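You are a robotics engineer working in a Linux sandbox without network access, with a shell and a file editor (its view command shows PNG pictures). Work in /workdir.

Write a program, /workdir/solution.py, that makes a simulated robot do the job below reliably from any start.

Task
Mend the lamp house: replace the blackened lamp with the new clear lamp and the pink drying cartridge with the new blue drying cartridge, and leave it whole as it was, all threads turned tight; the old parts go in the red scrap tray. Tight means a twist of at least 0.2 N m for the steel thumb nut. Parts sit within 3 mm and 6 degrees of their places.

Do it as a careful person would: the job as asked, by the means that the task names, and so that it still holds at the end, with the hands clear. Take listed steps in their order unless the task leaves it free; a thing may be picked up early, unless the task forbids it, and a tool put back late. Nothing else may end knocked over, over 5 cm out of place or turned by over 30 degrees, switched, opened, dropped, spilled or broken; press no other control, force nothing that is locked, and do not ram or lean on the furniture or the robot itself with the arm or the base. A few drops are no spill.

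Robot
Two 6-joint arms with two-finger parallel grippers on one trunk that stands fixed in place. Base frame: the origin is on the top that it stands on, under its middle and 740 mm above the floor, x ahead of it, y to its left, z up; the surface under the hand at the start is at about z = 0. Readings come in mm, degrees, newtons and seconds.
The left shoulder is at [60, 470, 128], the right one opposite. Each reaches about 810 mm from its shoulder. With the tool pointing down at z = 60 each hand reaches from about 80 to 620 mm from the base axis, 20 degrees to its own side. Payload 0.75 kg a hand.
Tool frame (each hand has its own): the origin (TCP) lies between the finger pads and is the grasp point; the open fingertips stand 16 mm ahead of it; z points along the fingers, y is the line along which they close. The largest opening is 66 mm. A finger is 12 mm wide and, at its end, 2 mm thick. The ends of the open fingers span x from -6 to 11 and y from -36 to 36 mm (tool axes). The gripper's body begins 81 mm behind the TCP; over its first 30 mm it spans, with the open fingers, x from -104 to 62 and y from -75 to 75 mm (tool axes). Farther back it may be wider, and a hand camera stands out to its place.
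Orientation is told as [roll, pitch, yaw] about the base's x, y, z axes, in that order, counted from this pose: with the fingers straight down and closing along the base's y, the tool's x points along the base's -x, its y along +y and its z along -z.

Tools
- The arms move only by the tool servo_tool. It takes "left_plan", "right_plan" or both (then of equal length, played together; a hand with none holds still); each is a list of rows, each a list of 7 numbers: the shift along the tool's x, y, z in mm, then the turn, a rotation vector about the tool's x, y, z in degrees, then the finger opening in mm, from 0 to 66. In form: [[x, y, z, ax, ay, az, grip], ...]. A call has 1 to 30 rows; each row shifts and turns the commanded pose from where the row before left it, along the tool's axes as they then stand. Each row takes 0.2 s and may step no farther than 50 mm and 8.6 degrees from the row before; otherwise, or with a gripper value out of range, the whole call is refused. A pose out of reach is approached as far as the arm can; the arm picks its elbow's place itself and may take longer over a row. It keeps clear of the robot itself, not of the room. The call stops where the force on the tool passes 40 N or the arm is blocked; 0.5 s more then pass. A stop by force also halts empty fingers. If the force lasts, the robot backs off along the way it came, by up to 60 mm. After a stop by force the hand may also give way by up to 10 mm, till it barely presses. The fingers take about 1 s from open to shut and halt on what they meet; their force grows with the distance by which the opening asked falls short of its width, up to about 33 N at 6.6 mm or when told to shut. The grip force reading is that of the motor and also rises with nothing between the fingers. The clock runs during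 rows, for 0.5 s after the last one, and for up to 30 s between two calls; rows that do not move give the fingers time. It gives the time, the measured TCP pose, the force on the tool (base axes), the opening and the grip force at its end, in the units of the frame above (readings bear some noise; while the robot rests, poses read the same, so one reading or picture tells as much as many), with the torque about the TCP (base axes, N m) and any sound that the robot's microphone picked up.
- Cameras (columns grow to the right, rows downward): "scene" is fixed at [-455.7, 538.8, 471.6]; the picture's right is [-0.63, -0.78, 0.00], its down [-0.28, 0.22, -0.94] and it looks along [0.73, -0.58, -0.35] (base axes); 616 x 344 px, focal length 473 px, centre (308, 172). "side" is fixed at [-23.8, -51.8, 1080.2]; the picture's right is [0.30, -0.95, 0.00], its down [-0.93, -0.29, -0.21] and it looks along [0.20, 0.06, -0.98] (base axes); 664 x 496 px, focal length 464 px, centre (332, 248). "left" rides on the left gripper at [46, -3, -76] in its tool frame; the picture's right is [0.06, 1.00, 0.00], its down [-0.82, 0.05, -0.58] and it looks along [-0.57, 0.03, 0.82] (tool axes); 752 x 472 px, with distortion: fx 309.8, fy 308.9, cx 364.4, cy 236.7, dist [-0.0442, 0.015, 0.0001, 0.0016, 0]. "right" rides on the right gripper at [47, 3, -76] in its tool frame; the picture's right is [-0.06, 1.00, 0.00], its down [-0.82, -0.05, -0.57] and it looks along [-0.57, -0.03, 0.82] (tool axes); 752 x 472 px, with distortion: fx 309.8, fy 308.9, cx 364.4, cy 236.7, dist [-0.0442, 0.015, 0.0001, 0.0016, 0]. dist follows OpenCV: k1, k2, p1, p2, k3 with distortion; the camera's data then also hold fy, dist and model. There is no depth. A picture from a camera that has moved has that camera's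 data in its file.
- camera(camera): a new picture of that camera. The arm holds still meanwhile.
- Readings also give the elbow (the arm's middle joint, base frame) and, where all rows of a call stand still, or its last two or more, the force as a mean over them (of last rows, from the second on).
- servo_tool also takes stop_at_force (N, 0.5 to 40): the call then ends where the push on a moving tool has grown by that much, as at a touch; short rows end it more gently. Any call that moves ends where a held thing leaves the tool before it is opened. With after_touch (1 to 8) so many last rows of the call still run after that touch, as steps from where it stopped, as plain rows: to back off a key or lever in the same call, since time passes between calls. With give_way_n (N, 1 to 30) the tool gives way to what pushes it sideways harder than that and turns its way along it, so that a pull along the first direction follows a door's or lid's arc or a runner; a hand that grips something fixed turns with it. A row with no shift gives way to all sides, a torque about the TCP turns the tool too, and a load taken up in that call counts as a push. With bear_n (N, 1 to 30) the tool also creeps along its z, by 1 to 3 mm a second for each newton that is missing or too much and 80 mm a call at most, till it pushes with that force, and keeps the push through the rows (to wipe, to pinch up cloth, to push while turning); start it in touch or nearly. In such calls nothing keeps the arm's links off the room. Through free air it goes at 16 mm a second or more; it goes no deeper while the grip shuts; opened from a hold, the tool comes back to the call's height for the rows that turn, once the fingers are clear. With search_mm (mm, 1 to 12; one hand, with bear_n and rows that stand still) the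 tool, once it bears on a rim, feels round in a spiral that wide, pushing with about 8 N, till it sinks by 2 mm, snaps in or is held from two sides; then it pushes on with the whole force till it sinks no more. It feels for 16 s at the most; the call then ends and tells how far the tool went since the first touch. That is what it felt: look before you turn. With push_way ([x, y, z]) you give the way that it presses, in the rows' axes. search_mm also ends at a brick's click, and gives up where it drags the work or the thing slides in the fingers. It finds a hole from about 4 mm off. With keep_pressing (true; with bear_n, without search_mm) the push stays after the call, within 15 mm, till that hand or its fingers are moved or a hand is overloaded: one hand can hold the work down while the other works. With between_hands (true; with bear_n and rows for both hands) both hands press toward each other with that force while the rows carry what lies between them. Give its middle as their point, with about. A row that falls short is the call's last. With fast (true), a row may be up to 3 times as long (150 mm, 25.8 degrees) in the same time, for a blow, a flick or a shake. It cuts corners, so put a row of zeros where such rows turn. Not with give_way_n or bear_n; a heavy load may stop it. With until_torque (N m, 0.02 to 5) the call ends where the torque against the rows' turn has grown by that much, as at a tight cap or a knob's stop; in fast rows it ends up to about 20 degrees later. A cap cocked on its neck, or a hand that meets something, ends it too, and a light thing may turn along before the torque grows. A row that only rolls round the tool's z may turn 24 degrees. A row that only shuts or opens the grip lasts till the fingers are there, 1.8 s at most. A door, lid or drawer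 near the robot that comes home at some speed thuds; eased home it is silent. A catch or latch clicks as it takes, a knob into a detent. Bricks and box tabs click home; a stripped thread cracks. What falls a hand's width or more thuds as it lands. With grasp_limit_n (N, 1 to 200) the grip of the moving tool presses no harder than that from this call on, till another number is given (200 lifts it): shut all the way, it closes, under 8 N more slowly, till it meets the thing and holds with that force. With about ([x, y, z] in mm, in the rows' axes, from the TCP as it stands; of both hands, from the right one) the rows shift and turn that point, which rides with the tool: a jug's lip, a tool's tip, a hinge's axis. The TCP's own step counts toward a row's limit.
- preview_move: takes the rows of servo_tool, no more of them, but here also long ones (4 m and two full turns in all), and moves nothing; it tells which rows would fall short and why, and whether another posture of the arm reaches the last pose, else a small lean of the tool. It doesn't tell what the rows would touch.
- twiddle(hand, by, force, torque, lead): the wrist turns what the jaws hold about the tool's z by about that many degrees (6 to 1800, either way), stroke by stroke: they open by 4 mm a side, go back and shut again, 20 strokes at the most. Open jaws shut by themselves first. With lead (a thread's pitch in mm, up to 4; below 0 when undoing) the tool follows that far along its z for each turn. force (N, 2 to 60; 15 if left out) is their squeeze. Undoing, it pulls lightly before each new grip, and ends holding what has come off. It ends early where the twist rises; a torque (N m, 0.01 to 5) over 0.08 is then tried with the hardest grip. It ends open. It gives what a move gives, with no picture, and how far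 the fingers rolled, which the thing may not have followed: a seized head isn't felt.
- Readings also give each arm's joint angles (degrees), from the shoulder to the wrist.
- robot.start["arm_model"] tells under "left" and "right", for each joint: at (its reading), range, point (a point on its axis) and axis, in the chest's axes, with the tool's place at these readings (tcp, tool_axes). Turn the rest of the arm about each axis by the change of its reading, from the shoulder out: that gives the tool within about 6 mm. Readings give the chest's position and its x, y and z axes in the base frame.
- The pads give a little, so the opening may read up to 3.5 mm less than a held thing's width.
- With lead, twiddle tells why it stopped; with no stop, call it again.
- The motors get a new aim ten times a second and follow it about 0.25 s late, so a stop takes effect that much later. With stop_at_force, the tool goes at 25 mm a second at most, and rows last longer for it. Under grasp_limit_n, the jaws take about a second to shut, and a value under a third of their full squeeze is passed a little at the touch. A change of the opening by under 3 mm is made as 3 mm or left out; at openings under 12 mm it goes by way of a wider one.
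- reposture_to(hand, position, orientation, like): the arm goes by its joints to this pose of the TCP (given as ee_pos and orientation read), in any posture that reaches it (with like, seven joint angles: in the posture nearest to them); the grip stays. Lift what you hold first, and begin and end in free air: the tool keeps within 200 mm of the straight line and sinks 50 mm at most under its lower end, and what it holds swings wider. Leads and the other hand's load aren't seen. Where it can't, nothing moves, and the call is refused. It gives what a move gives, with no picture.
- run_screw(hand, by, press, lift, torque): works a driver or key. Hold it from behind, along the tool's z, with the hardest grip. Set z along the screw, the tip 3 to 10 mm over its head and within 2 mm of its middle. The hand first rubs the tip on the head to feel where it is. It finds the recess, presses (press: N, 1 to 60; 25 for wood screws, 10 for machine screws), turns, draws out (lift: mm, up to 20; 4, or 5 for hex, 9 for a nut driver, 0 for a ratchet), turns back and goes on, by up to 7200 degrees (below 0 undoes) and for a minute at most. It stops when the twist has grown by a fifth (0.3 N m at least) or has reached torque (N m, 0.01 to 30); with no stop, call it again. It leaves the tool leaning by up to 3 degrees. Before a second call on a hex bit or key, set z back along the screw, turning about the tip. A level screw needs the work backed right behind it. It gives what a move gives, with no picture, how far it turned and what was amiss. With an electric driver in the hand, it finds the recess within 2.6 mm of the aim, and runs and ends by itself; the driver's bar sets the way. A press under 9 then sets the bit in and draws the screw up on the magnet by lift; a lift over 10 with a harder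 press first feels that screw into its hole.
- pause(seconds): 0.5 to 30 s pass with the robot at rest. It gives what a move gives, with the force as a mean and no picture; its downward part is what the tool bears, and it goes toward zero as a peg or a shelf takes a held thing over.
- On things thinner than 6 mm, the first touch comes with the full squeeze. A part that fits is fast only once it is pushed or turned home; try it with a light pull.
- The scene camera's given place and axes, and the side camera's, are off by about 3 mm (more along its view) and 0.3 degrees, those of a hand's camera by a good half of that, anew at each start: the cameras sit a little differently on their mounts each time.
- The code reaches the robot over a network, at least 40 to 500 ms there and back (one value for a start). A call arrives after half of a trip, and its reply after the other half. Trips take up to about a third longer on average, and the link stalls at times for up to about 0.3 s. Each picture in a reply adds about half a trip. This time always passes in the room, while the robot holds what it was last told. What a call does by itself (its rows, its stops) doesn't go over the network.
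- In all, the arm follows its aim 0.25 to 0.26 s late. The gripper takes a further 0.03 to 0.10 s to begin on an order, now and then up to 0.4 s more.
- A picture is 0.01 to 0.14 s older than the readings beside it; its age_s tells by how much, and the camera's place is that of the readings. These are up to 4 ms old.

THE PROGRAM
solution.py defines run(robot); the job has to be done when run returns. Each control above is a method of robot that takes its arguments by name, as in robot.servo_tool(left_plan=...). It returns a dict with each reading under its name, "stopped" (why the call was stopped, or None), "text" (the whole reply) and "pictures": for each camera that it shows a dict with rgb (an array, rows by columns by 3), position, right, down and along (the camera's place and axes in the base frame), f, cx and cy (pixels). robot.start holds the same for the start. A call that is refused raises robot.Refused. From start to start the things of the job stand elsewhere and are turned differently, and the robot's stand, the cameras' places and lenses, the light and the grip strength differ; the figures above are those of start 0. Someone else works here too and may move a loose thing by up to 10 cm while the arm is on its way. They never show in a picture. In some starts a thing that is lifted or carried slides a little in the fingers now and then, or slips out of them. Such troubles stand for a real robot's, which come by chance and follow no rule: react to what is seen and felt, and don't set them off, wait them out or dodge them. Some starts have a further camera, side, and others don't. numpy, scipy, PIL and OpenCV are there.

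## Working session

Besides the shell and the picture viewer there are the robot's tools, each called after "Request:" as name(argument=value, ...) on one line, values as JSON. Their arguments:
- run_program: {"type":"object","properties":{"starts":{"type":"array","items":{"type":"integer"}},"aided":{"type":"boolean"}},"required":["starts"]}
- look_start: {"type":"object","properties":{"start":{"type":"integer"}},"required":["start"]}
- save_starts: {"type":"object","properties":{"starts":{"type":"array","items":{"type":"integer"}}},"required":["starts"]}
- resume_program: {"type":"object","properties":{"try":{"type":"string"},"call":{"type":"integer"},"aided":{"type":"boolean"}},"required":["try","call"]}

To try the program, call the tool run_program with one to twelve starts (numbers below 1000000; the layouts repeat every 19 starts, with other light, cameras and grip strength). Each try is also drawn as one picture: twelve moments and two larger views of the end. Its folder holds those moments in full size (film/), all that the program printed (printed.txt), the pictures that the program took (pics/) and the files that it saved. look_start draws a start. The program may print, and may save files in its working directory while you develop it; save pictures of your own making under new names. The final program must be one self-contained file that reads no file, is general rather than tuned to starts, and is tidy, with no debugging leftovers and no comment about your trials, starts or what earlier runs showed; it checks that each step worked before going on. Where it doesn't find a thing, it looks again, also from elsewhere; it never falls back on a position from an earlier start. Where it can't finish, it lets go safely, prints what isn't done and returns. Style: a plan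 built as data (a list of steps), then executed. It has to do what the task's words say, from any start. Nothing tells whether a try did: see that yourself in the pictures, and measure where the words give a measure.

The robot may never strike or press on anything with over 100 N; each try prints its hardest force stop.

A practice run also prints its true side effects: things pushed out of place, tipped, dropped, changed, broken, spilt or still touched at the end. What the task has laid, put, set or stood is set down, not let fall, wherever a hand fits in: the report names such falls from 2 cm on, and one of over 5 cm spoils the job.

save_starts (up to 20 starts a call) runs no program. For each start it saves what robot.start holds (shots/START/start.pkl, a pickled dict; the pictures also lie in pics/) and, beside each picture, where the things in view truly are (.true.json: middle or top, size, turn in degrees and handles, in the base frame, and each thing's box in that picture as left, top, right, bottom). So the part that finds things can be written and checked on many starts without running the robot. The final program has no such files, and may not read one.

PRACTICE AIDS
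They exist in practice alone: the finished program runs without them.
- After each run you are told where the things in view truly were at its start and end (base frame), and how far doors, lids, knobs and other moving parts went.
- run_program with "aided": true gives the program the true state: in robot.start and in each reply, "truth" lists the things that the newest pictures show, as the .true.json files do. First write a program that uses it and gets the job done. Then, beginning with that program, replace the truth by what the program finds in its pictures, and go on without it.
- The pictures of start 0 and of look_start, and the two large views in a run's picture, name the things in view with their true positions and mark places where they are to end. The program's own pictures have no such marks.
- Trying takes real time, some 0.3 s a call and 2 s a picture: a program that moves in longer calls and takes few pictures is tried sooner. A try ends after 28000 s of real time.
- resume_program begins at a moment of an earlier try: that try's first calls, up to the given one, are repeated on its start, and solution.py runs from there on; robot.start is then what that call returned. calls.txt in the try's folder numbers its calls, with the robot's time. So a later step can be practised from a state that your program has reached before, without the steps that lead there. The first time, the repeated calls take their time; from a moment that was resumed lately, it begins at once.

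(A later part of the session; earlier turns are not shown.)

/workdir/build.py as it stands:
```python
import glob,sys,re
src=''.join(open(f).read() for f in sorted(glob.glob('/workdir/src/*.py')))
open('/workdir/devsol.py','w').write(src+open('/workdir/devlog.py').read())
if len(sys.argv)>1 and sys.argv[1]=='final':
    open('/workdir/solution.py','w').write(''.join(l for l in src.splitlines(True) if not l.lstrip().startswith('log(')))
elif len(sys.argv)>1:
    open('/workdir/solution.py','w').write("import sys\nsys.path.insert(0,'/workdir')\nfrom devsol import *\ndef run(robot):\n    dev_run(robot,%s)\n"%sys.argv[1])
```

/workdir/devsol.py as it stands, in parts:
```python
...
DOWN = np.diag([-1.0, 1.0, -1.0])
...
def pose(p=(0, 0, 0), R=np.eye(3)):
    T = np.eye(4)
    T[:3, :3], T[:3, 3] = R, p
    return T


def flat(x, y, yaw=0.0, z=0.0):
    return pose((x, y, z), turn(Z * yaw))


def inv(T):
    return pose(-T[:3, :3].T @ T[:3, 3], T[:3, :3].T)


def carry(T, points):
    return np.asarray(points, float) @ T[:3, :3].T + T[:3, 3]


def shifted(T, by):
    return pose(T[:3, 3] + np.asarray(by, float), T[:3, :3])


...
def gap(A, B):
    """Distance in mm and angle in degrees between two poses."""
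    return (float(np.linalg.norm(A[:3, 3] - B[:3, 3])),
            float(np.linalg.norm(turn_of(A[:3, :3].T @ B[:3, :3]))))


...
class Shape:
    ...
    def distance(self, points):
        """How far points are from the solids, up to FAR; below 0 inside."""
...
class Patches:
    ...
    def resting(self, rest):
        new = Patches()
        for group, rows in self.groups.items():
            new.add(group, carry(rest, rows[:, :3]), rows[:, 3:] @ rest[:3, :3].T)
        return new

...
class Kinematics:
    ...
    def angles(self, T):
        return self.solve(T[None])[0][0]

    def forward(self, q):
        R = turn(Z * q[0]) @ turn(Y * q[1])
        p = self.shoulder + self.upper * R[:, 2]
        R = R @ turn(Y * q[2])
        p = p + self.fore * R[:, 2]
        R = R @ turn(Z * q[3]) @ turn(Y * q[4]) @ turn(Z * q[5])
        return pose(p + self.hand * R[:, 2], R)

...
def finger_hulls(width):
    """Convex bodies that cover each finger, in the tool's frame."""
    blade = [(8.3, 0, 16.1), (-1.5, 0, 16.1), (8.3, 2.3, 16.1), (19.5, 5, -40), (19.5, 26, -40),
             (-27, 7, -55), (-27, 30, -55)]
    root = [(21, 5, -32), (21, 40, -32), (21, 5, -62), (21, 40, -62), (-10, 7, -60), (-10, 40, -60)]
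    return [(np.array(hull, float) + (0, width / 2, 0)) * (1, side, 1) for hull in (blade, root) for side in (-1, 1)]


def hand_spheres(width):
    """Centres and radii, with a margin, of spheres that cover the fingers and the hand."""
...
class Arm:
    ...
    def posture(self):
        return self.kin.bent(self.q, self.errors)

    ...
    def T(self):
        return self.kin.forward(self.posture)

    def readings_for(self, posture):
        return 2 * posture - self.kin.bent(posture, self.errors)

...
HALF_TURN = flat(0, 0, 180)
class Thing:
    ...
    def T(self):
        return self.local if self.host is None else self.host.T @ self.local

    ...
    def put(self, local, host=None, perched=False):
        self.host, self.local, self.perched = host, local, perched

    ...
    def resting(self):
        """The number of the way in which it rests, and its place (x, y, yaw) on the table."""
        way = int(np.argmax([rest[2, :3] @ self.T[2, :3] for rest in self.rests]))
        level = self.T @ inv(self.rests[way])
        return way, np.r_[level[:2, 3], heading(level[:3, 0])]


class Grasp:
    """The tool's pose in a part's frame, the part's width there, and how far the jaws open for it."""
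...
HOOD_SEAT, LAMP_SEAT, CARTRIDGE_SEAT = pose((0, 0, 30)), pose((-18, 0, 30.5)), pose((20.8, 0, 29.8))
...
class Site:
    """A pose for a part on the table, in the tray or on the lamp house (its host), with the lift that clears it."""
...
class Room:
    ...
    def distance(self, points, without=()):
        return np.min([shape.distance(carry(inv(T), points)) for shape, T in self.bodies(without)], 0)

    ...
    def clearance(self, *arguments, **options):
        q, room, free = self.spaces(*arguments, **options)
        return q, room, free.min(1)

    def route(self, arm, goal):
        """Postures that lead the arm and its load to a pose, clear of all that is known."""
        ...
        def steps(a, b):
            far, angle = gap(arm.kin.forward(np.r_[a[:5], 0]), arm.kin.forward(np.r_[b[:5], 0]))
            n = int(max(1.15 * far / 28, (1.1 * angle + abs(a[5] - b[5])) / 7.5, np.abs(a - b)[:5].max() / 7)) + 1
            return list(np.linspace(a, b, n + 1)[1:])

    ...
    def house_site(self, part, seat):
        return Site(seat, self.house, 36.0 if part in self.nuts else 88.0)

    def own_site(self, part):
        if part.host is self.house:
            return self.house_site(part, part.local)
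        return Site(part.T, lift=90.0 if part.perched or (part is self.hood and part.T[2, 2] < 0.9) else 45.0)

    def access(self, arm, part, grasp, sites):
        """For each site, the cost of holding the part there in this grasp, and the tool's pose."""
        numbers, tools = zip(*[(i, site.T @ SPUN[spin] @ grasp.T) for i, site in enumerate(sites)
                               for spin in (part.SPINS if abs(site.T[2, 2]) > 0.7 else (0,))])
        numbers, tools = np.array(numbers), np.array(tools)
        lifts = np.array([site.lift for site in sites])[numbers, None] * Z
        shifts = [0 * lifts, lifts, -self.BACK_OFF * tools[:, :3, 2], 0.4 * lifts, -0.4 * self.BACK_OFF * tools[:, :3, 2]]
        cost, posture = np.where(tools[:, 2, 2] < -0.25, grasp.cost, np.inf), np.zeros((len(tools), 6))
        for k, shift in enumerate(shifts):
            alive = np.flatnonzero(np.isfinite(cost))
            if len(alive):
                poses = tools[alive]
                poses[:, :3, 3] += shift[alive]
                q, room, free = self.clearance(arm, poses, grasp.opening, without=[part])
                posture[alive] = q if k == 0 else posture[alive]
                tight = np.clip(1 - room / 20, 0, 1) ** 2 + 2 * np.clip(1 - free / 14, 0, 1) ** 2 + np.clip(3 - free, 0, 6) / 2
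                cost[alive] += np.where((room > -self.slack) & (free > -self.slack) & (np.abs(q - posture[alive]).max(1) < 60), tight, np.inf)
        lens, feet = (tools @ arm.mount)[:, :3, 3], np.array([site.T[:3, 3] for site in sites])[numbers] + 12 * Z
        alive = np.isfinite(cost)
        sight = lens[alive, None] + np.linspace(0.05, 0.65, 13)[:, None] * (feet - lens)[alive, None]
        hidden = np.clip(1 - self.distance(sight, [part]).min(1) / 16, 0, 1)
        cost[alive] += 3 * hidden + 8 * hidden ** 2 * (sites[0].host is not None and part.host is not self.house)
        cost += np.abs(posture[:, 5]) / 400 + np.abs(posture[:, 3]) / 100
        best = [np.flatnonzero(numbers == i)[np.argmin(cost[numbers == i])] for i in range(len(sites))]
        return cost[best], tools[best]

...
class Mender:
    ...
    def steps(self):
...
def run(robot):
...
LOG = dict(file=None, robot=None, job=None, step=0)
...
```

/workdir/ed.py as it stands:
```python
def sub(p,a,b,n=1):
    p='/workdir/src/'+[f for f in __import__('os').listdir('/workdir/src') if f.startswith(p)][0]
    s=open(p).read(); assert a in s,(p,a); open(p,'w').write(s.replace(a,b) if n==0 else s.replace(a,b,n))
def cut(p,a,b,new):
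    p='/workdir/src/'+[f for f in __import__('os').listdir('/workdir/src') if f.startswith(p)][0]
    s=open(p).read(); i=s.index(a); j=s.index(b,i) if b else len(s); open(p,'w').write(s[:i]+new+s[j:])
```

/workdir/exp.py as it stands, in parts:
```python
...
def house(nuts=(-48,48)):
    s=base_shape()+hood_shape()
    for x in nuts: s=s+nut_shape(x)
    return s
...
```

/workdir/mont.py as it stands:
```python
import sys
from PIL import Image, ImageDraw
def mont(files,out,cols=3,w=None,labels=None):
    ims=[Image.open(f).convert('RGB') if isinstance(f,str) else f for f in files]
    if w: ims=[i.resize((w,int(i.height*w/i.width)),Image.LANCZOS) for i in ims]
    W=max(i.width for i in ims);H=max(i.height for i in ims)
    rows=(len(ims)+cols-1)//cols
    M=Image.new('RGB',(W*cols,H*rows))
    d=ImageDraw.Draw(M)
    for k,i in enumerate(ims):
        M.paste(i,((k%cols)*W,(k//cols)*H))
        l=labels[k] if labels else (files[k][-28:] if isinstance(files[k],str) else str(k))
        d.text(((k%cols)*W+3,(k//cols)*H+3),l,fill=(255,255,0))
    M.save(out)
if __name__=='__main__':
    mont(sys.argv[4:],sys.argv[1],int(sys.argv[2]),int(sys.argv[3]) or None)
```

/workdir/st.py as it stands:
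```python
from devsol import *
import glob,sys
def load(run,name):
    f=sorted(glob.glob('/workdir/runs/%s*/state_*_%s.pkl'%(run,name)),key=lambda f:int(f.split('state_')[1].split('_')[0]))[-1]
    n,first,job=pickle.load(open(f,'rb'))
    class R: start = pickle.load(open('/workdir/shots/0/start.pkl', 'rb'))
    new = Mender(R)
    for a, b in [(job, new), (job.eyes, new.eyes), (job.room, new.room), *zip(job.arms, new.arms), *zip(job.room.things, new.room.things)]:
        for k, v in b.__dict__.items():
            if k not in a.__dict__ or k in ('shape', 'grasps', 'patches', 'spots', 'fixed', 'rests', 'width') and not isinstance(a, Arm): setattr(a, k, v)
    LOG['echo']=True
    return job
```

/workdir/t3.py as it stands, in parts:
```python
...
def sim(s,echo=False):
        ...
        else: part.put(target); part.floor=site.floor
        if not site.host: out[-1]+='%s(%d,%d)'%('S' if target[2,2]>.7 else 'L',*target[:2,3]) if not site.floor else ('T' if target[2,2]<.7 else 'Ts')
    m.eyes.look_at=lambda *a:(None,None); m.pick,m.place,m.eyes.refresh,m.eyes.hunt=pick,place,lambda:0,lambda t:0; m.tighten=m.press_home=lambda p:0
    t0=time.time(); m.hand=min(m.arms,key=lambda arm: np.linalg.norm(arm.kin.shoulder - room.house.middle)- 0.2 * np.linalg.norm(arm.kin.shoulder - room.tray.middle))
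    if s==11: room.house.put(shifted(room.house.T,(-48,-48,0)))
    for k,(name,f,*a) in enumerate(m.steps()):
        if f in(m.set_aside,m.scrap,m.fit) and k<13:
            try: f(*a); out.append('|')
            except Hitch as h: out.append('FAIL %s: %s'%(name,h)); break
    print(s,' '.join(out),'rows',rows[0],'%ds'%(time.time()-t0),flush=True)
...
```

Request:
run_program(starts=[88,89,90,91,92,93,94,95,96,97,98,104])

```text
start 88: the program ran to its end; ended at 1406 s after 727 calls; force stops 0; side effects: none; picture: runs/059_start88/film.png
truly, at the start (base frame, mm): lamp house base middle [166.0, 124.0, 52.0], turned -105.0 degrees; lamp hood middle [171.0, 123.0, 75.0], turned -105.0 degrees; blue drying cartridge middle [151.0, -98.0, 10.0], turned 12.0 degrees; clear lamp middle [235.0, -35.0, 14.0], turned 66.0 degrees; steel thumb nut middle [184.0, 169.0, 104.0], turned -105.0 degrees; steel thumb nut middle [158.0, 76.0, 104.0], turned -105.0 degrees; lamp scrap top [80.0, -240.0, 4.0], turned -90.0 degrees; leaflet middle [437.0, 98.0, 133.0], turned -88.0 degrees; spares holder middle [230.0, -240.0, 10.0], turned -90.0 degrees; red scrap tray middle [80.0, -240.0, 15.0], turned -90.0 degrees
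truly, at the end (base frame, mm): lamp house base middle [163.0, 126.0, 52.0], turned -107.0 degrees; lamp hood middle [168.0, 124.0, 75.0], turned -107.0 degrees; steel thumb nut middle [154.0, 78.0, 104.0], turned 27.0 degrees; steel thumb nut middle [182.0, 170.0, 104.0], turned 39.0 degrees; blackened lamp middle [62.0, -196.0, 18.0], turned -5.0 degrees; pink drying cartridge middle [89.0, -290.0, 14.0], turned 58.0 degrees; lamp scrap top [72.0, -236.0, 4.0], turned -91.0 degrees; spares holder middle [230.0, -240.0, 10.0], turned -90.0 degrees; red scrap tray middle [72.0, -236.0, 15.0], turned -91.0 degrees
fit the blue cartridge: the right arm was stopped: it is blocked
The lamp house is mended.

start 89: the program ran to its end; ended at 1301 s after 718 calls; force stops 0; side effects: none; picture: runs/059_start89/film.png
truly, at the start (base frame, mm): lamp house base middle [161.0, 2.0, 52.0], turned -73.0 degrees; lamp hood middle [165.0, 4.0, 75.0], turned -73.0 degrees; blue drying cartridge middle [224.0, -126.0, 10.0], turned 175.0 degrees; clear lamp middle [174.0, -196.0, 14.0], turned 149.0 degrees; steel thumb nut middle [151.0, 50.0, 104.0], turned -73.0 degrees; steel thumb nut middle [180.0, -42.0, 104.0], turned -73.0 degrees; lamp scrap top [80.0, -240.0, 4.0], turned -90.0 degrees; leaflet middle [406.0, 65.0, 133.0], turned -80.0 degrees; spares holder middle [230.0, -240.0, 10.0], turned -90.0 degrees; red scrap tray middle [80.0, -240.0, 15.0], turned -90.0 degrees
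truly, at the end (base frame, mm): lamp house base middle [161.0, 6.0, 52.0], turned -73.0 degrees; lamp hood middle [165.0, 6.0, 75.0], turned -73.0 degrees; steel thumb nut middle [151.0, 53.0, 104.0], turned -5.0 degrees; steel thumb nut middle [180.0, -39.0, 104.0], turned 34.0 degrees; blackened lamp middle [63.0, -204.0, 18.0], turned 21.0 degrees; pink drying cartridge middle [77.0, -276.0, 14.0], turned 180.0 degrees; lamp scrap top [80.0, -240.0, 4.0], turned -90.0 degrees; spares holder middle [230.0, -241.0, 10.0], turned -90.0 degrees; red scrap tray middle [80.0, -240.0, 15.0], turned -90.0 degrees
The lamp house is mended.

start 90: the program ran to its end; ended at 1385 s after 733 calls; force stops 0; side effects: none; picture: runs/059_start90/film.png
truly, at the start (base frame, mm): lamp house base middle [81.0, 188.0, 52.0], turned -19.0 degrees; lamp hood middle [82.0, 193.0, 75.0], turned -19.0 degrees; blue drying cartridge middle [172.0, -78.0, 10.0], turned 97.0 degrees; clear lamp middle [234.0, -24.0, 14.0], turned 80.0 degrees; steel thumb nut middle [37.0, 209.0, 104.0], turned -19.0 degrees; steel thumb nut middle [128.0, 177.0, 104.0], turned -19.0 degrees; lamp scrap top [30.0, -240.0, 4.0], turned -90.0 degrees; spares holder middle [180.0, -240.0, 10.0], turned -90.0 degrees; leaflet middle [431.0, 13.0, 133.0], turned -84.0 degrees; leaflet middle [389.0, -890.0, 133.0], turned -90.0 degrees
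truly, at the end (base frame, mm): lamp house base middle [83.0, 193.0, 52.0], turned -18.0 degrees; lamp hood middle [84.0, 198.0, 75.0], turned -18.0 degrees; steel thumb nut middle [39.0, 213.0, 104.0], turned 9.0 degrees; steel thumb nut middle [131.0, 184.0, 104.0], turned -152.0 degrees; blackened lamp middle [12.0, -193.0, 18.0], turned 140.0 degrees; pink drying cartridge middle [32.0, -266.0, 14.0], turned -1.0 degrees; lamp scrap top [32.0, -233.0, 4.0], turned -90.0 degrees; spares holder middle [180.0, -240.0, 10.0], turned -90.0 degrees
The lamp house is mended.

start 91: the program ran to its end; ended at 1335 s after 755 calls; force stops 0; side effects: none; picture: runs/059_start91/film.png
truly, at the start (base frame, mm): lamp house base middle [152.0, 45.0, 52.0], turned -75.0 degrees; lamp hood middle [157.0, 46.0, 75.0], turned -75.0 degrees; blue drying cartridge middle [118.0, -113.0, 10.0], turned -4.0 degrees; clear lamp middle [361.0, -214.0, 14.0], turned -57.0 degrees; steel thumb nut middle [145.0, 93.0, 104.0], turned -75.0 degrees; steel thumb nut middle [169.0, 0.0, 104.0], turned -75.0 degrees; lamp scrap top [80.0, -240.0, 4.0], turned -90.0 degrees; leaflet middle [448.0, 81.0, 133.0], turned -74.0 degrees; spares holder middle [230.0, -240.0, 10.0], turned -90.0 degrees; red scrap tray middle [80.0, -240.0, 15.0], turned -90.0 degrees
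truly, at the end (base frame, mm): lamp house base middle [151.0, 48.0, 52.0], turned -76.0 degrees; lamp hood middle [155.0, 49.0, 75.0], turned -76.0 degrees; steel thumb nut middle [144.0, 96.0, 104.0], turned -32.0 degrees; steel thumb nut middle [168.0, 3.0, 104.0], turned 17.0 degrees; blackened lamp middle [79.0, -278.0, 18.0], turned -99.0 degrees; pink drying cartridge middle [81.0, -202.0, 14.0], turned 89.0 degrees; lamp scrap top [80.0, -240.0, 4.0], turned -90.0 degrees; spares holder middle [230.0, -240.0, 10.0], turned -90.0 degrees; red scrap tray middle [80.0, -240.0, 15.0], turned -90.0 degrees
put on and tighten a thumb nut: a thumb nut does not take the thread
The lamp house is mended.

start 92: the program ran to its end; ended at 1592 s after 754 calls; force stops 0; side effects: none; picture: runs/059_start92/film.png
truly, at the start (base frame, mm): lamp house base middle [140.0, 56.0, 52.0], turned -83.0 degrees; lamp hood middle [145.0, 56.0, 75.0], turned -83.0 degrees; blue drying cartridge middle [125.0, -90.0, 10.0], turned -146.0 degrees; clear lamp middle [238.0, -306.0, 14.0], turned -166.0 degrees; steel thumb nut middle [139.0, 104.0, 104.0], turned -83.0 degrees; steel thumb nut middle [151.0, 9.0, 104.0], turned -83.0 degrees; lamp scrap top [30.0, -240.0, 4.0], turned -90.0 degrees; leaflet middle [392.0, 37.0, 133.0], turned -104.0 degrees; spares holder middle [180.0, -240.0, 10.0], turned -90.0 degrees; red scrap tray middle [30.0, -240.0, 15.0], turned -90.0 degrees
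truly, at the end (base frame, mm): lamp house base middle [145.0, 57.0, 52.0], turned -79.0 degrees; lamp hood middle [150.0, 57.0, 75.0], turned -79.0 degrees; steel thumb nut middle [140.0, 105.0, 104.0], turned -126.0 degrees; steel thumb nut middle [159.0, 11.0, 104.0], turned 53.0 degrees; blackened lamp middle [28.0, -201.0, 18.0], turned 101.0 degrees; pink drying cartridge middle [32.0, -274.0, 14.0], turned 180.0 degrees; lamp scrap top [30.0, -240.0, 4.0], turned -90.0 degrees; spares holder middle [180.0, -240.0, 10.0], turned -90.0 degrees; red scrap tray middle [30.0, -240.0, 15.0], turned -90.0 degrees
put on and tighten a thumb nut: a thumb nut does not take the thread
The lamp house is mended.

start 93: the program ran to its end; ended at 1273 s after 694 calls; force stops 0; side effects: none; picture: runs/059_start93/film.png
truly, at the start (base frame, mm): lamp house base middle [142.0, 55.0, 52.0], turned -100.0 degrees; lamp hood middle [147.0, 54.0, 75.0], turned -100.0 degrees; blue drying cartridge middle [275.0, -144.0, 10.0], turned 106.0 degrees; clear lamp middle [262.0, -52.0, 14.0], turned 1.0 degrees; steel thumb nut middle [155.0, 101.0, 104.0], turned -100.0 degrees; steel thumb nut middle [138.0, 7.0, 104.0], turned -100.0 degrees; lamp scrap top [30.0, -240.0, 4.0], turned -90.0 degrees; leaflet middle [413.0, 112.0, 133.0], turned -88.0 degrees; spares holder middle [180.0, -240.0, 10.0], turned -90.0 degrees; red scrap tray middle [30.0, -240.0, 15.0], turned -90.0 degrees
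truly, at the end (base frame, mm): lamp house base middle [136.0, 57.0, 52.0], turned -104.0 degrees; lamp hood middle [140.0, 55.0, 75.0], turned -104.0 degrees; steel thumb nut middle [129.0, 10.0, 104.0], turned 24.0 degrees; steel thumb nut middle [152.0, 103.0, 104.0], turned 31.0 degrees; blackened lamp middle [7.0, -209.0, 18.0], turned -36.0 degrees; pink drying cartridge middle [48.0, -288.0, 14.0], turned 60.0 degrees; lamp scrap top [31.0, -234.0, 4.0], turned -90.0 degrees; spares holder middle [180.0, -240.0, 10.0], turned -90.0 degrees; leaflet middle [413.0, 112.0, 133.0], turned -88.0 degrees
The lamp house is mended.

start 94: the program ran to its end; ended at 1305 s after 710 calls; force stops 0; side effects: none; picture: runs/059_start94/film.png
truly, at the start (base frame, mm): lamp house base middle [136.0, 196.0, 52.0], turned -44.0 degrees; lamp hood middle [139.0, 199.0, 75.0], turned -44.0 degrees; blue drying cartridge middle [70.0, -67.0, 10.0], turned 89.0 degrees; clear lamp middle [291.0, -225.0, 14.0], turned -87.0 degrees; steel thumb nut middle [105.0, 233.0, 104.0], turned -44.0 degrees; steel thumb nut middle [174.0, 166.0, 104.0], turned -44.0 degrees; lamp scrap top [30.0, -240.0, 4.0], turned -90.0 degrees; spares holder middle [180.0, -240.0, 10.0], turned -90.0 degrees; leaflet middle [405.0, 114.0, 133.0], turned -84.0 degrees; leaflet middle [389.0, -890.0, 133.0], turned -90.0 degrees
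truly, at the end (base frame, mm): lamp house base middle [137.0, 198.0, 52.0], turned -43.0 degrees; lamp hood middle [141.0, 201.0, 75.0], turned -43.0 degrees; steel thumb nut middle [106.0, 234.0, 104.0], turned -49.0 degrees; steel thumb nut middle [176.0, 168.0, 104.0], turned 96.0 degrees; blackened lamp middle [7.0, -213.0, 18.0], turned 142.0 degrees; pink drying cartridge middle [51.0, -268.0, 14.0], turned 30.0 degrees; lamp scrap top [29.0, -234.0, 4.0], turned -90.0 degrees; spares holder middle [180.0, -240.0, 10.0], turned -90.0 degrees; leaflet middle [405.0, 114.0, 133.0], turned -84.0 degrees
The lamp house is mended.

start 95: the program ran to its end; ended at 1283 s after 700 calls; force stops 0; side effects: none; picture: runs/059_start95/film.png
truly, at the start (base frame, mm): lamp house base middle [140.0, 173.0, 52.0], turned -88.0 degrees; lamp hood middle [145.0, 173.0, 75.0], turned -88.0 degrees; blue drying cartridge middle [168.0, -30.0, 10.0], turned 14.0 degrees; clear lamp middle [237.0, -293.0, 14.0], turned 1.0 degrees; steel thumb nut middle [144.0, 221.0, 104.0], turned -88.0 degrees; steel thumb nut middle [147.0, 125.0, 104.0], turned -88.0 degrees; lamp scrap top [30.0, -240.0, 4.0], turned -90.0 degrees; spares holder middle [189.0, -295.0, 10.0], turned -63.0 degrees; leaflet middle [405.0, 113.0, 133.0], turned -78.0 degrees; leaflet middle [389.0, -890.0, 133.0], turned -90.0 degrees
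truly, at the end (base frame, mm): lamp house base middle [143.0, 168.0, 52.0], turned -84.0 degrees; lamp hood middle [148.0, 168.0, 75.0], turned -84.0 degrees; steel thumb nut middle [153.0, 121.0, 104.0], turned 73.0 degrees; steel thumb nut middle [143.0, 216.0, 104.0], turned -5.0 degrees; blackened lamp middle [7.0, -274.0, 18.0], turned 141.0 degrees; pink drying cartridge middle [30.0, -206.0, 14.0], turned -90.0 degrees; lamp scrap top [30.0, -240.0, 4.0], turned -90.0 degrees; spares holder middle [189.0, -295.0, 10.0], turned -63.0 degrees; leaflet middle [405.0, 113.0, 133.0], turned -78.0 degrees; red scrap tray middle [30.0, -240.0, 15.0], turned -90.0 degrees
The lamp house is mended.

start 96: the program ran to its end; ended at 1308 s after 717 calls; force stops 0; side effects: none; picture: runs/059_start96/film.png
truly, at the start (base frame, mm): lamp house base middle [185.0, 109.0, 52.0], turned -24.0 degrees; lamp hood middle [188.0, 114.0, 75.0], turned -24.0 degrees; blue drying cartridge middle [63.0, -77.0, 10.0], turned -68.0 degrees; clear lamp middle [159.0, -95.0, 14.0], turned 153.0 degrees; steel thumb nut middle [144.0, 133.0, 104.0], turned -24.0 degrees; steel thumb nut middle [231.0, 95.0, 104.0], turned -24.0 degrees; lamp scrap top [80.0, -240.0, 4.0], turned -90.0 degrees; leaflet middle [437.0, -71.0, 133.0], turned -88.0 degrees; spares holder middle [230.0, -240.0, 10.0], turned -90.0 degrees; red scrap tray middle [80.0, -240.0, 15.0], turned -90.0 degrees
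truly, at the end (base frame, mm): lamp house base middle [190.0, 118.0, 52.0], turned -21.0 degrees; lamp hood middle [192.0, 123.0, 75.0], turned -20.0 degrees; steel thumb nut middle [147.0, 140.0, 104.0], turned 178.0 degrees; steel thumb nut middle [237.0, 106.0, 104.0], turned 106.0 degrees; blackened lamp middle [83.0, -195.0, 18.0], turned 9.0 degrees; pink drying cartridge middle [79.0, -265.0, 14.0], turned 0.0 degrees; lamp scrap top [79.0, -230.0, 4.0], turned -90.0 degrees; spares holder middle [230.0, -240.0, 10.0], turned -90.0 degrees; red scrap tray middle [79.0, -230.0, 15.0], turned -90.0 degrees
The lamp house is mended.

start 97: the program ran to its end; ended at 1342 s after 738 calls; force stops 0; side effects: none; picture: runs/059_start97/film.png
truly, at the start (base frame, mm): lamp house base middle [127.0, 194.0, 52.0], turned -101.0 degrees; lamp hood middle [131.0, 193.0, 75.0], turned -101.0 degrees; blue drying cartridge middle [107.0, 38.0, 10.0], turned -1.0 degrees; clear lamp middle [90.0, -118.0, 14.0], turned -124.0 degrees; steel thumb nut middle [140.0, 240.0, 104.0], turned -101.0 degrees; steel thumb nut middle [123.0, 146.0, 104.0], turned -101.0 degrees; lamp scrap top [30.0, -240.0, 4.0], turned -90.0 degrees; spares holder middle [180.0, -240.0, 10.0], turned -90.0 degrees; leaflet middle [378.0, -68.0, 133.0], turned -88.0 degrees; leaflet middle [389.0, -890.0, 133.0], turned -90.0 degrees
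truly, at the end (base frame, mm): lamp house base middle [126.0, 195.0, 52.0], turned -102.0 degrees; lamp hood middle [131.0, 193.0, 75.0], turned -102.0 degrees; steel thumb nut middle [121.0, 147.0, 104.0], turned -36.0 degrees; steel thumb nut middle [141.0, 241.0, 104.0], turned 6.0 degrees; blackened lamp middle [27.0, -276.0, 18.0], turned 171.0 degrees; pink drying cartridge middle [30.0, -205.0, 14.0], turned -90.0 degrees; lamp scrap top [30.0, -240.0, 4.0], turned -90.0 degrees; spares holder middle [180.0, -240.0, 10.0], turned -90.0 degrees; red scrap tray middle [30.0, -240.0, 15.0], turned -90.0 degrees
put on and tighten a thumb nut: the left arm was stopped: stopped in row 6 (left hand): the held thing left the tool; the commanded pose is now the measured one
The lamp house is mended.

start 98: the program ran to its end; ended at 1362 s after 686 calls; force stops 0; side effects: none; picture: runs/059_start98/film.png
truly, at the start (base frame, mm): lamp house base middle [175.0, 71.0, 52.0], turned -64.0 degrees; lamp hood middle [180.0, 73.0, 75.0], turned -64.0 degrees; blue drying cartridge middle [257.0, -110.0, 10.0], turned 161.0 degrees; clear lamp middle [175.0, -81.0, 14.0], turned 24.0 degrees; steel thumb nut middle [159.0, 117.0, 104.0], turned -64.0 degrees; steel thumb nut middle [201.0, 30.0, 104.0], turned -64.0 degrees; lamp scrap top [30.0, -240.0, 4.0], turned -90.0 degrees; leaflet middle [404.0, 73.0, 133.0], turned -89.0 degrees; spares holder middle [180.0, -240.0, 10.0], turned -90.0 degrees; red scrap tray middle [30.0, -240.0, 15.0], turned -90.0 degrees
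truly, at the end (base frame, mm): lamp house base middle [175.0, 72.0, 52.0], turned -64.0 degrees; lamp hood middle [180.0, 74.0, 75.0], turned -63.0 degrees; steel thumb nut middle [158.0, 117.0, 104.0], turned 63.0 degrees; steel thumb nut middle [201.0, 31.0, 104.0], turned 58.0 degrees; blackened lamp middle [28.0, -274.0, 18.0], turned 100.0 degrees; pink drying cartridge middle [29.0, -204.0, 14.0], turned 90.0 degrees; lamp scrap top [30.0, -240.0, 4.0], turned -90.0 degrees; spares holder middle [180.0, -240.0, 10.0], turned -90.0 degrees; red scrap tray middle [30.0, -240.0, 15.0], turned -90.0 degrees
The lamp house is mended.

start 104: the program ran to its end; ended at 1450 s after 792 calls; force stops 0; side effects: none; picture: runs/059_start104/film.png
truly, at the start (base frame, mm): lamp house base middle [212.0, 113.0, 52.0], turned -113.0 degrees; lamp hood middle [217.0, 111.0, 75.0], turned -113.0 degrees; blue drying cartridge middle [270.0, -38.0, 10.0], turned -99.0 degrees; clear lamp middle [149.0, -28.0, 14.0], turned 108.0 degrees; steel thumb nut middle [235.0, 155.0, 104.0], turned -113.0 degrees; steel thumb nut middle [198.0, 67.0, 104.0], turned -113.0 degrees; lamp scrap top [80.0, -240.0, 4.0], turned -90.0 degrees; leaflet middle [435.0, 13.0, 133.0], turned -92.0 degrees; spares holder middle [230.0, -240.0, 10.0], turned -90.0 degrees; red scrap tray middle [80.0, -240.0, 15.0], turned -90.0 degrees
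truly, at the end (base frame, mm): lamp house base middle [203.0, 123.0, 52.0], turned -118.0 degrees; lamp hood middle [208.0, 121.0, 75.0], turned -118.0 degrees; steel thumb nut middle [185.0, 79.0, 104.0], turned -29.0 degrees; steel thumb nut middle [229.0, 164.0, 104.0], turned 33.0 degrees; blackened lamp middle [66.0, -194.0, 18.0], turned -5.0 degrees; pink drying cartridge middle [77.0, -266.0, 14.0], turned 1.0 degrees; lamp scrap top [76.0, -231.0, 4.0], turned -90.0 degrees; spares holder middle [230.0, -240.0, 10.0], turned -90.0 degrees; red scrap tray middle [76.0, -231.0, 15.0], turned -90.0 degrees
fit the blue cartridge: the blue cartridge does not go in
fit the blue cartridge: the blue cartridge is not in its socket
put on the hood: the left arm was stopped: stopped in row 6 (left hand): the held thing left the tool; the commanded pose is now the measured one
The lamp house is mended.
```

```bash
cd /workdir && cp solution.py fallback_059.py; ls runs/059_start104 | head; cat runs/059_start104/printed.txt; ls runs/059_start104/pics | grep -v json | tr '\n' ' ' | sed 's/.png//g' | cut -c1-4000 | tr ' ' '\n' | awk -F_ '$1>440 && $1<720' | tr '\n' ' '; ls runs/059_start104/pics | grep true | head -3
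```

```text
calls.txt
film
film.png
pics
printed.txt
solution.py
fit the blue cartridge: the blue cartridge does not go in
fit the blue cartridge: the blue cartridge is not in its socket
put on the hood: the left arm was stopped: stopped in row 6 (left hand): the held thing left the tool; the commanded pose is now the measured one
The lamp house is mended.
443_right 454_right 455_scene 456_side 459_right 460_scene 461_side 465_left 469_left 473_left 476_left 479_left 482_left 488_left 502_scene 503_side 505_left 507_left 515_left 532_left 535_left 537_left 545_scene 546_side 548_left 549_scene 550_side 553_left 558_left 562_left 565_left 567_left 570_left 574_left 592_left 595_left 598_left 607_scene 608_side 611_left 615_left 618_left 623_scene 624_side 626_left 627_scene 628_side 631_left 635_left 637_left 640_left 644_left 646_left 657_left 658_scene 659_side 662_left 666_left 669_left 672_left 675_left 677_left 679_left 689_left 697_left 704_left 712_left 719_left 
```

View /workdir/runs/059_start104/film.png

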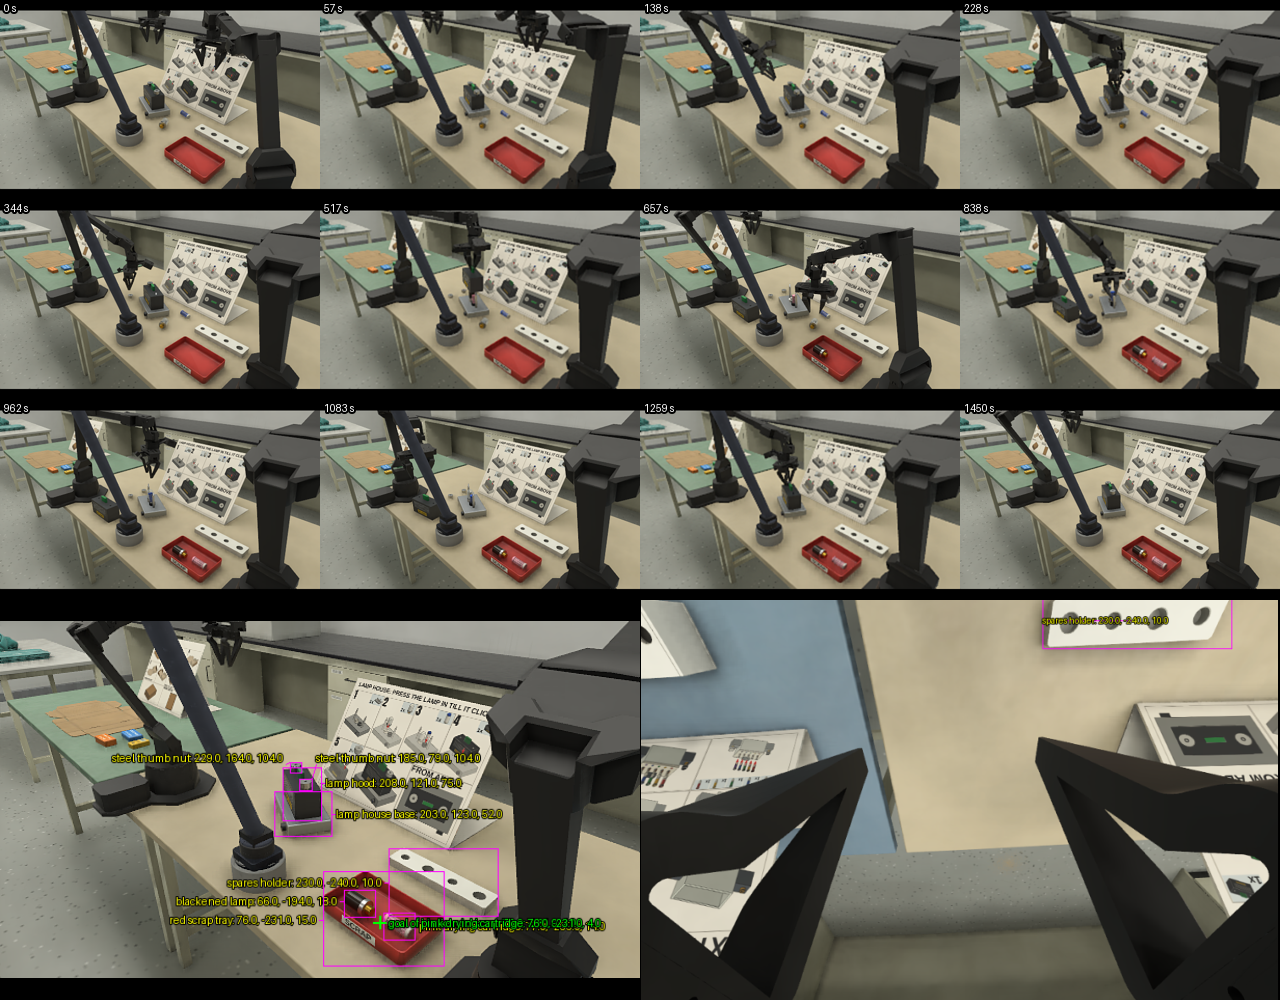

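```bash
cd /workdir && P=runs/059_start104/pics; python3 mont.py v/b.png 4 470 $P/479_left.png $P/482_left.png $P/488_left.png $P/505_left.png $P/515_left.png $P/532_left.png $P/535_left.png $P/537_left.png $P/548_left.png $P/574_left.png $P/592_left.png $P/598_left.png
```

```text
(no output)
```

View /workdir/v/b.png

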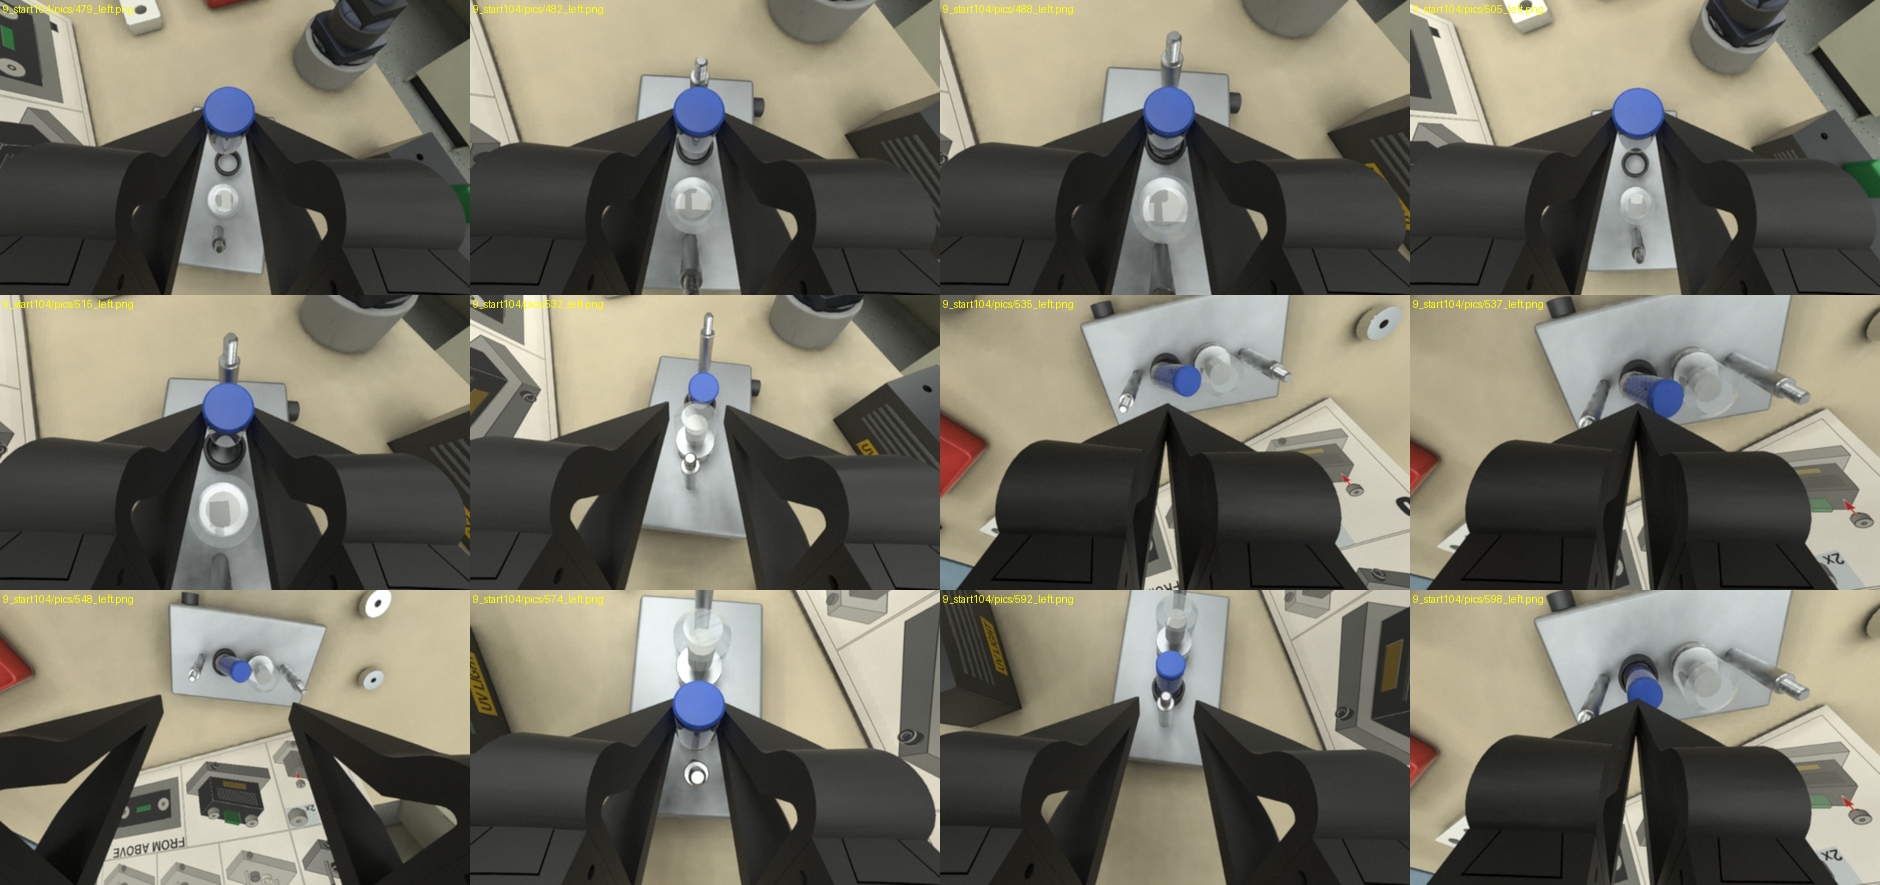

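```bash
cd /workdir && cat > t15.py <<'EOF'
from st import *
job=load('056_start85','step12'); room=job.room; part=room.new_cartridge
site=room.house_site(part,CARTRIDGE_SEAT); arm=job.arms[0]
for g in part.grasps:
    if g.cost>=3: continue
    c,tool=room.access(arm,part,g,[site])
    if np.isfinite(c[0]):
        out=[]
        for w in (g.opening,g.width-1):
            sp=hand_spheres(w); P=carry(tool[0],sp[:,:3])
            for th in (room.house,room.new_lamp):
                d=th.shape.distance(carry(inv(th.T),P))-sp[:,3]; i=d.argmin()
                out.append('%s %.1f @%s'%(th.name[:5],d[i],sp[i,:3].round()))
        # dense finger hull vs lamp
        dm=99
        for h in finger_hulls(g.width-1):
            wts=np.random.dirichlet(np.ones(len(h))*0.25,6000); P=carry(tool[0],wts@h)
            dm=min(dm,room.distance(P,[part]).min())
        print(round(np.degrees(np.arccos(-g.T[2,2]))),'u' if g.T[2,0]>.1 else ' ','%.1f'%c[0],'dir',(inv(room.house.T)@tool[0])[:3,2].round(2),out,'dense %.1f'%dm)
EOF
python3 t15.py
```

```text
38 u 3.7 dir [-0.6  0.  -0.8] ['lamp  8.5 @[ -1. -15.  15.]', 'clear 21.0 @[  8. -15.  15.]', 'lamp  5.4 @[-12. -13. -14.]', 'clear 19.2 @[  8. -10.  15.]'] dense 7.4
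38   12.2 dir [-0.6  0.2 -0.8] ['lamp  3.7 @[ 14. -18. -14.]', 'clear 17.0 @[-1. 15. 15.]', 'lamp  -1.1 @[ 14. -13. -14.]', 'clear 16.5 @[-1. 10. 15.]'] dense 0.9
46 u 7.4 dir [ 0.7 -0.  -0.7] ['lamp  3.7 @[-23.   0. -93.]', 'clear 1.6 @[-16.  19. -26.]', 'lamp  3.7 @[-23.   0. -93.]', 'clear -3.4 @[-16.  14. -26.]'] dense -0.6
46   11.7 dir [-0.7  0.2 -0.7] ['lamp  3.4 @[ 14. -18. -14.]', 'clear 17.0 @[-1. 15. 15.]', 'lamp  -1.6 @[ 14. -13. -14.]', 'clear 16.5 @[-1. 10. 15.]'] dense 0.4
55 u 12.3 dir [ 0.8 -0.  -0.6] ['lamp  0.1 @[  0.   0. -93.]', 'clear 1.7 @[-16.  19. -26.]', 'lamp  0.1 @[  0.   0. -93.]', 'clear -3.2 @[-16.  14. -26.]'] dense -0.8
55   13.2 dir [-0.8  0.2 -0.6] ['lamp  3.4 @[ 14. -18. -14.]', 'clear 16.9 @[-1. 15. 15.]', 'lamp  -1.6 @[ 14. -13. -14.]', 'clear 16.5 @[-1. 10. 15.]'] dense 0.2
66   18.4 dir [ 0.9 -0.  -0.4] ['lamp  2.4 @[  0.   0. -93.]', 'clear 1.6 @[ 16. -19. -26.]', 'lamp  2.4 @[  0.   0. -93.]', 'clear -3.4 @[ 16. -14. -26.]'] dense -1.0
```

```bash
cd /workdir && python3 - <<'EOF'
from ed import *
sub('e','''        shifts = [0 * lifts, lifts, -self.BACK_OFF * tools[:, :3, 2], 0.4 * lifts, -0.4 * self.BACK_OFF * tools[:, :3, 2]]
''','''        backs = -self.BACK_OFF * tools[:, :3, 2]
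        stages = [(share * way, width) for share in (0, 1, 0.4) for way, width in ((backs, grasp.opening), (lifts, grasp.width))]
''')
sub('e','for k, shift in enumerate(shifts):','for k, (shift, width) in enumerate(stages):')
sub('e','self.clearance(arm, poses, grasp.opening, without=[part])','self.clearance(arm, poses, width, without=[part])')
sub('e','''                tight = np.clip(1 - room / 20, 0, 1) ** 2 + 2 * np.clip(1 - free / 14, 0, 1) ** 2 + np.clip(3 - free, 0, 6) / 2
                cost[alive] += np.where((room > -self.slack) & (free > -self.slack) & (np.abs(q - posture[alive]).max(1) < 60), tight, np.inf)
''','''                tight = np.clip(1 - room / 20, 0, 1) ** 2 + 2 * np.clip(1 - free / 14, 0, 1) ** 2 + np.clip(3 - free, 0, 6) / 2
                possible = (np.minimum(room, free) > -self.slack) & (np.abs(q - posture[alive]).max(1) < 60)
                cost[alive] += np.where(possible, tight * (1 if k > 1 else 0.6), np.inf)
''')
EOF
python3 build.py; cat > t16.py <<'EOF'
# offline planner on real states: t16.py runs... [F=1 flips the house] [SEED=n random jiggle]
from st import *
import os
def sim(run,flip,seed):
    m=load(run,'step9'); room=m.room; LOG['echo']=bool(os.environ.get('E'))
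    rng=np.random.default_rng(seed)
    for th in (room.new_lamp,room.new_cartridge):
        if not th.known: print(run,'unknown',th.name); return
        if th.resting()[0]!=1: th.put(flat(*th.resting()[1])@th.rests[1])
    if flip: room.house.put(room.house.T@HALF_TURN)
    if seed:
        def free(th): return room.distance(carry(th.T,th.hull),[th]).min()
        for th,pos,yaw,need in ((room.house,25,40,25),(room.new_lamp,60,360,14),(room.new_cartridge,60,360,14)):
            old=th.local
            for _ in range(300):
                way,pl=th.resting() if _==0 else (way,pl)
                th.put(flat(*(pl+rng.uniform(-1,1,3)*(pos,pos,yaw)))@th.rests[way])
                if free(th)>need: break
            else: th.put(old)
    for a in m.arms: a.read=a.kin.forward(a.readings_for(a.kin.angles(a.home)))
    out=[]
    def setT(arm,T): arm.read=arm.kin.forward(arm.readings_for(arm.kin.angles(T)))
    def travel(arm,T):
        for o in m.arms:
            if o is not arm and gap(o.T,o.home)[0]>50: room.route(o,o.home); setT(o,o.home)
        room.route(arm,T); setT(arm,T)
    def quality(arm,part,grasp,tool,foot):
        f=[room.clearance(arm,[tool],w,without=[part])[2].min() for w in (grasp.opening,grasp.width)]
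        lens=(tool@arm.mount)[:3,3]; line=lens+np.linspace(0.05,0.65,13)[:,None]*(foot+12*Z-lens)
        return '<%.0f,%.0f s%.0f%s>'%(*f,room.distance(line,[part]).min(),'!'*int(room.slack))
    def pick(arm,part,grasp,tool):
        qq=quality(arm,part,grasp,tool,part.T[:3,3]) if part.host else ''
        arm.grip=arm.width=grasp.opening; part.grasp=grasp
        travel(arm,tool@pose((0,0,-65))); lift=room.own_site(part).lift
        setT(arm,shifted(tool,Z*lift)); part.put(inv(grasp.T),arm); part.floor=0; arm.width=grasp.width; arm.grip=0
        out.append('%s%d%s'%(arm.side[0],round(np.degrees(np.arccos(-grasp.T[2,2]))),'*'*int(grasp.cost//3)+('u' if grasp.T[2,0]>.1 else ''))+qq)
    def place(arm,part,site,target):
        T=target@inv(part.local); travel(arm,shifted(T,Z*site.lift)); setT(arm,T@pose((0,0,-65))); arm.width=arm.grip=part.grasp.opening
        if site.host: out[-1]+=quality(arm,part,part.grasp,T,site.T[:3,3]); part.put(inv(site.host.T)@site.T,site.host)
        else: part.put(target); part.floor=site.floor; out[-1]+='T' if site.floor else 'L'
    def press(part):
        tip=np.array([3.4,0,16.1]); g=Grasp(pose(Z*part.high[2],DOWN)@pose(-tip),0,0)
        if not np.isfinite(room.access(m.hand,part,g,[Site(part.T)])[0][0]): out.append('NOPRESS')
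    m.eyes.look_at=lambda *a:(None,None); m.pick,m.place,m.eyes.refresh,m.eyes.hunt=pick,place,lambda:0,lambda t:0; m.press_home=press
    t0=time.time()
    for name,f,*a in m.steps()[9:13]:
        try: f(*a); out.append('|')
        except Hitch as h: out.append('FAIL %s: %s'%(name,h)); break
    print('L%d'%(int(run.split('start')[1])%19),' '.join(out),'%ds'%(time.time()-t0),flush=True)
for r in sys.argv[1:]: sim(r,int(os.environ.get('F',0)),int(os.environ.get('SEED',0)))
EOF
cat > all16.sh <<'EOF'
A="055_start76 055_start58 055_start78 055_start79 056_start61 055_start81 055_start82 055_start45 055_start84 056_start85"
B="055_start86 055_start68 056_start69 056_start70 055_start71 056_start72 056_start73 055_start74 056_start75"
timeout 560 python3 t16.py $A > v/o1.txt 2>&1 & timeout 560 python3 t16.py $B > v/o2.txt 2>&1; wait; cat v/o1.txt v/o2.txt
EOF
bash all16.sh
```

```text
L0 r46u<4,4 s19>T | r90*L l38u<8,6 s23> | r46u<8,6 s6>T | r90L l38u<9,6 s13> | 19s
L1 l46u<4,4 s19>T | l38u<14,11 s18> | l66<0,4 s19>L r55T | r115*L l66<0,4 s19> | 18s
L2 r46<4,4 s-7>T | r90L l38u<14,11 s18> | r46<8,6 s1>T | l90uL l38u<9,6 s14> | 15s
L3 r46u<4,4 s19>T | r66u<4,4 s6> | r55<8,6 s2>T | r90uL r38u<9,6 s13> | 20s
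L4 r46u<4,4 s19>T | r46u<4,4 s19> | r66<0,4 s20>T | r55u<0,3 s26> | 7s
L5 r46u<4,4 s19>T | r90L l46u<4,4 s19> | r66<0,4 s19>T | r66<0,4 s19> | 14s
L6 l46u<4,4 s19>T | l90L l38u<8,6 s23> | r55u<0,3 s26>T | r66u<1,1 s29> | 10s
L7 r46u<13,11 s13>T | l55uL r46u<13,11 s13> | r66<0,4 s18>L l55T | r90L r66<0,4 s18> | 33s
L8 r46u<4,4 s19>T | l90L l38u<14,11 s18> | r55<8,6 s1>T | l38u<9,6 s14> | 14s
L9 l55u<15,11 s3>T | r90L l38u<14,11 s19> | r46<8,6 s-1>T | r90L l38u<9,6 s14> | 19s
L10 r46<4,4 s-7>T | r90uL l38u<7,6 s23> | l55u<0,3 s26>T | l66u<1,1 s30> | 11s
L11 r55u<7,3 s7>L l90T | l90L r46u<7,3 s13> | r55u<0,3 s26>L l90T | l90L r55u<0,3 s26> | 18s
L12 l55u<15,11 s2>T | r90L l46u<4,4 s19> | r55u<0,3 s28>T | r90L l38u<9,6 s13> | 18s
L13 r46u<4,4 s20>T | r90L r46u<4,4 s20> | r55<8,6 s2>T | r90*L r38u<9,6 s14> | 12s
L14 l55u<15,11 s3>T | l46u<4,4 s19> | l38u<9,6 s14>L r55T | l90L l38u<9,6 s14> | 18s
L15 r46u<4,4 s19>T | r90L r38u<8,6 s23> | r55<8,6 s0>T | r46u<8,6 s5> | 13s
L16 r46u<4,4 s19>T | r90L r46u<4,4 s19> | r46u<8,6 s6>T | r90L r38u<9,6 s14> | 14s
L17 l46<14,11 s-3>T | l90L l38u<13,11 s18> | r55<-1,2 s21!>T | r55<-1,2 s21!> | 23s
L18 l55u<15,11 s3>T | r90L l38u<14,11 s18> | r55<8,6 s2>T | l90L l38u<9,6 s14> | 18s
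```

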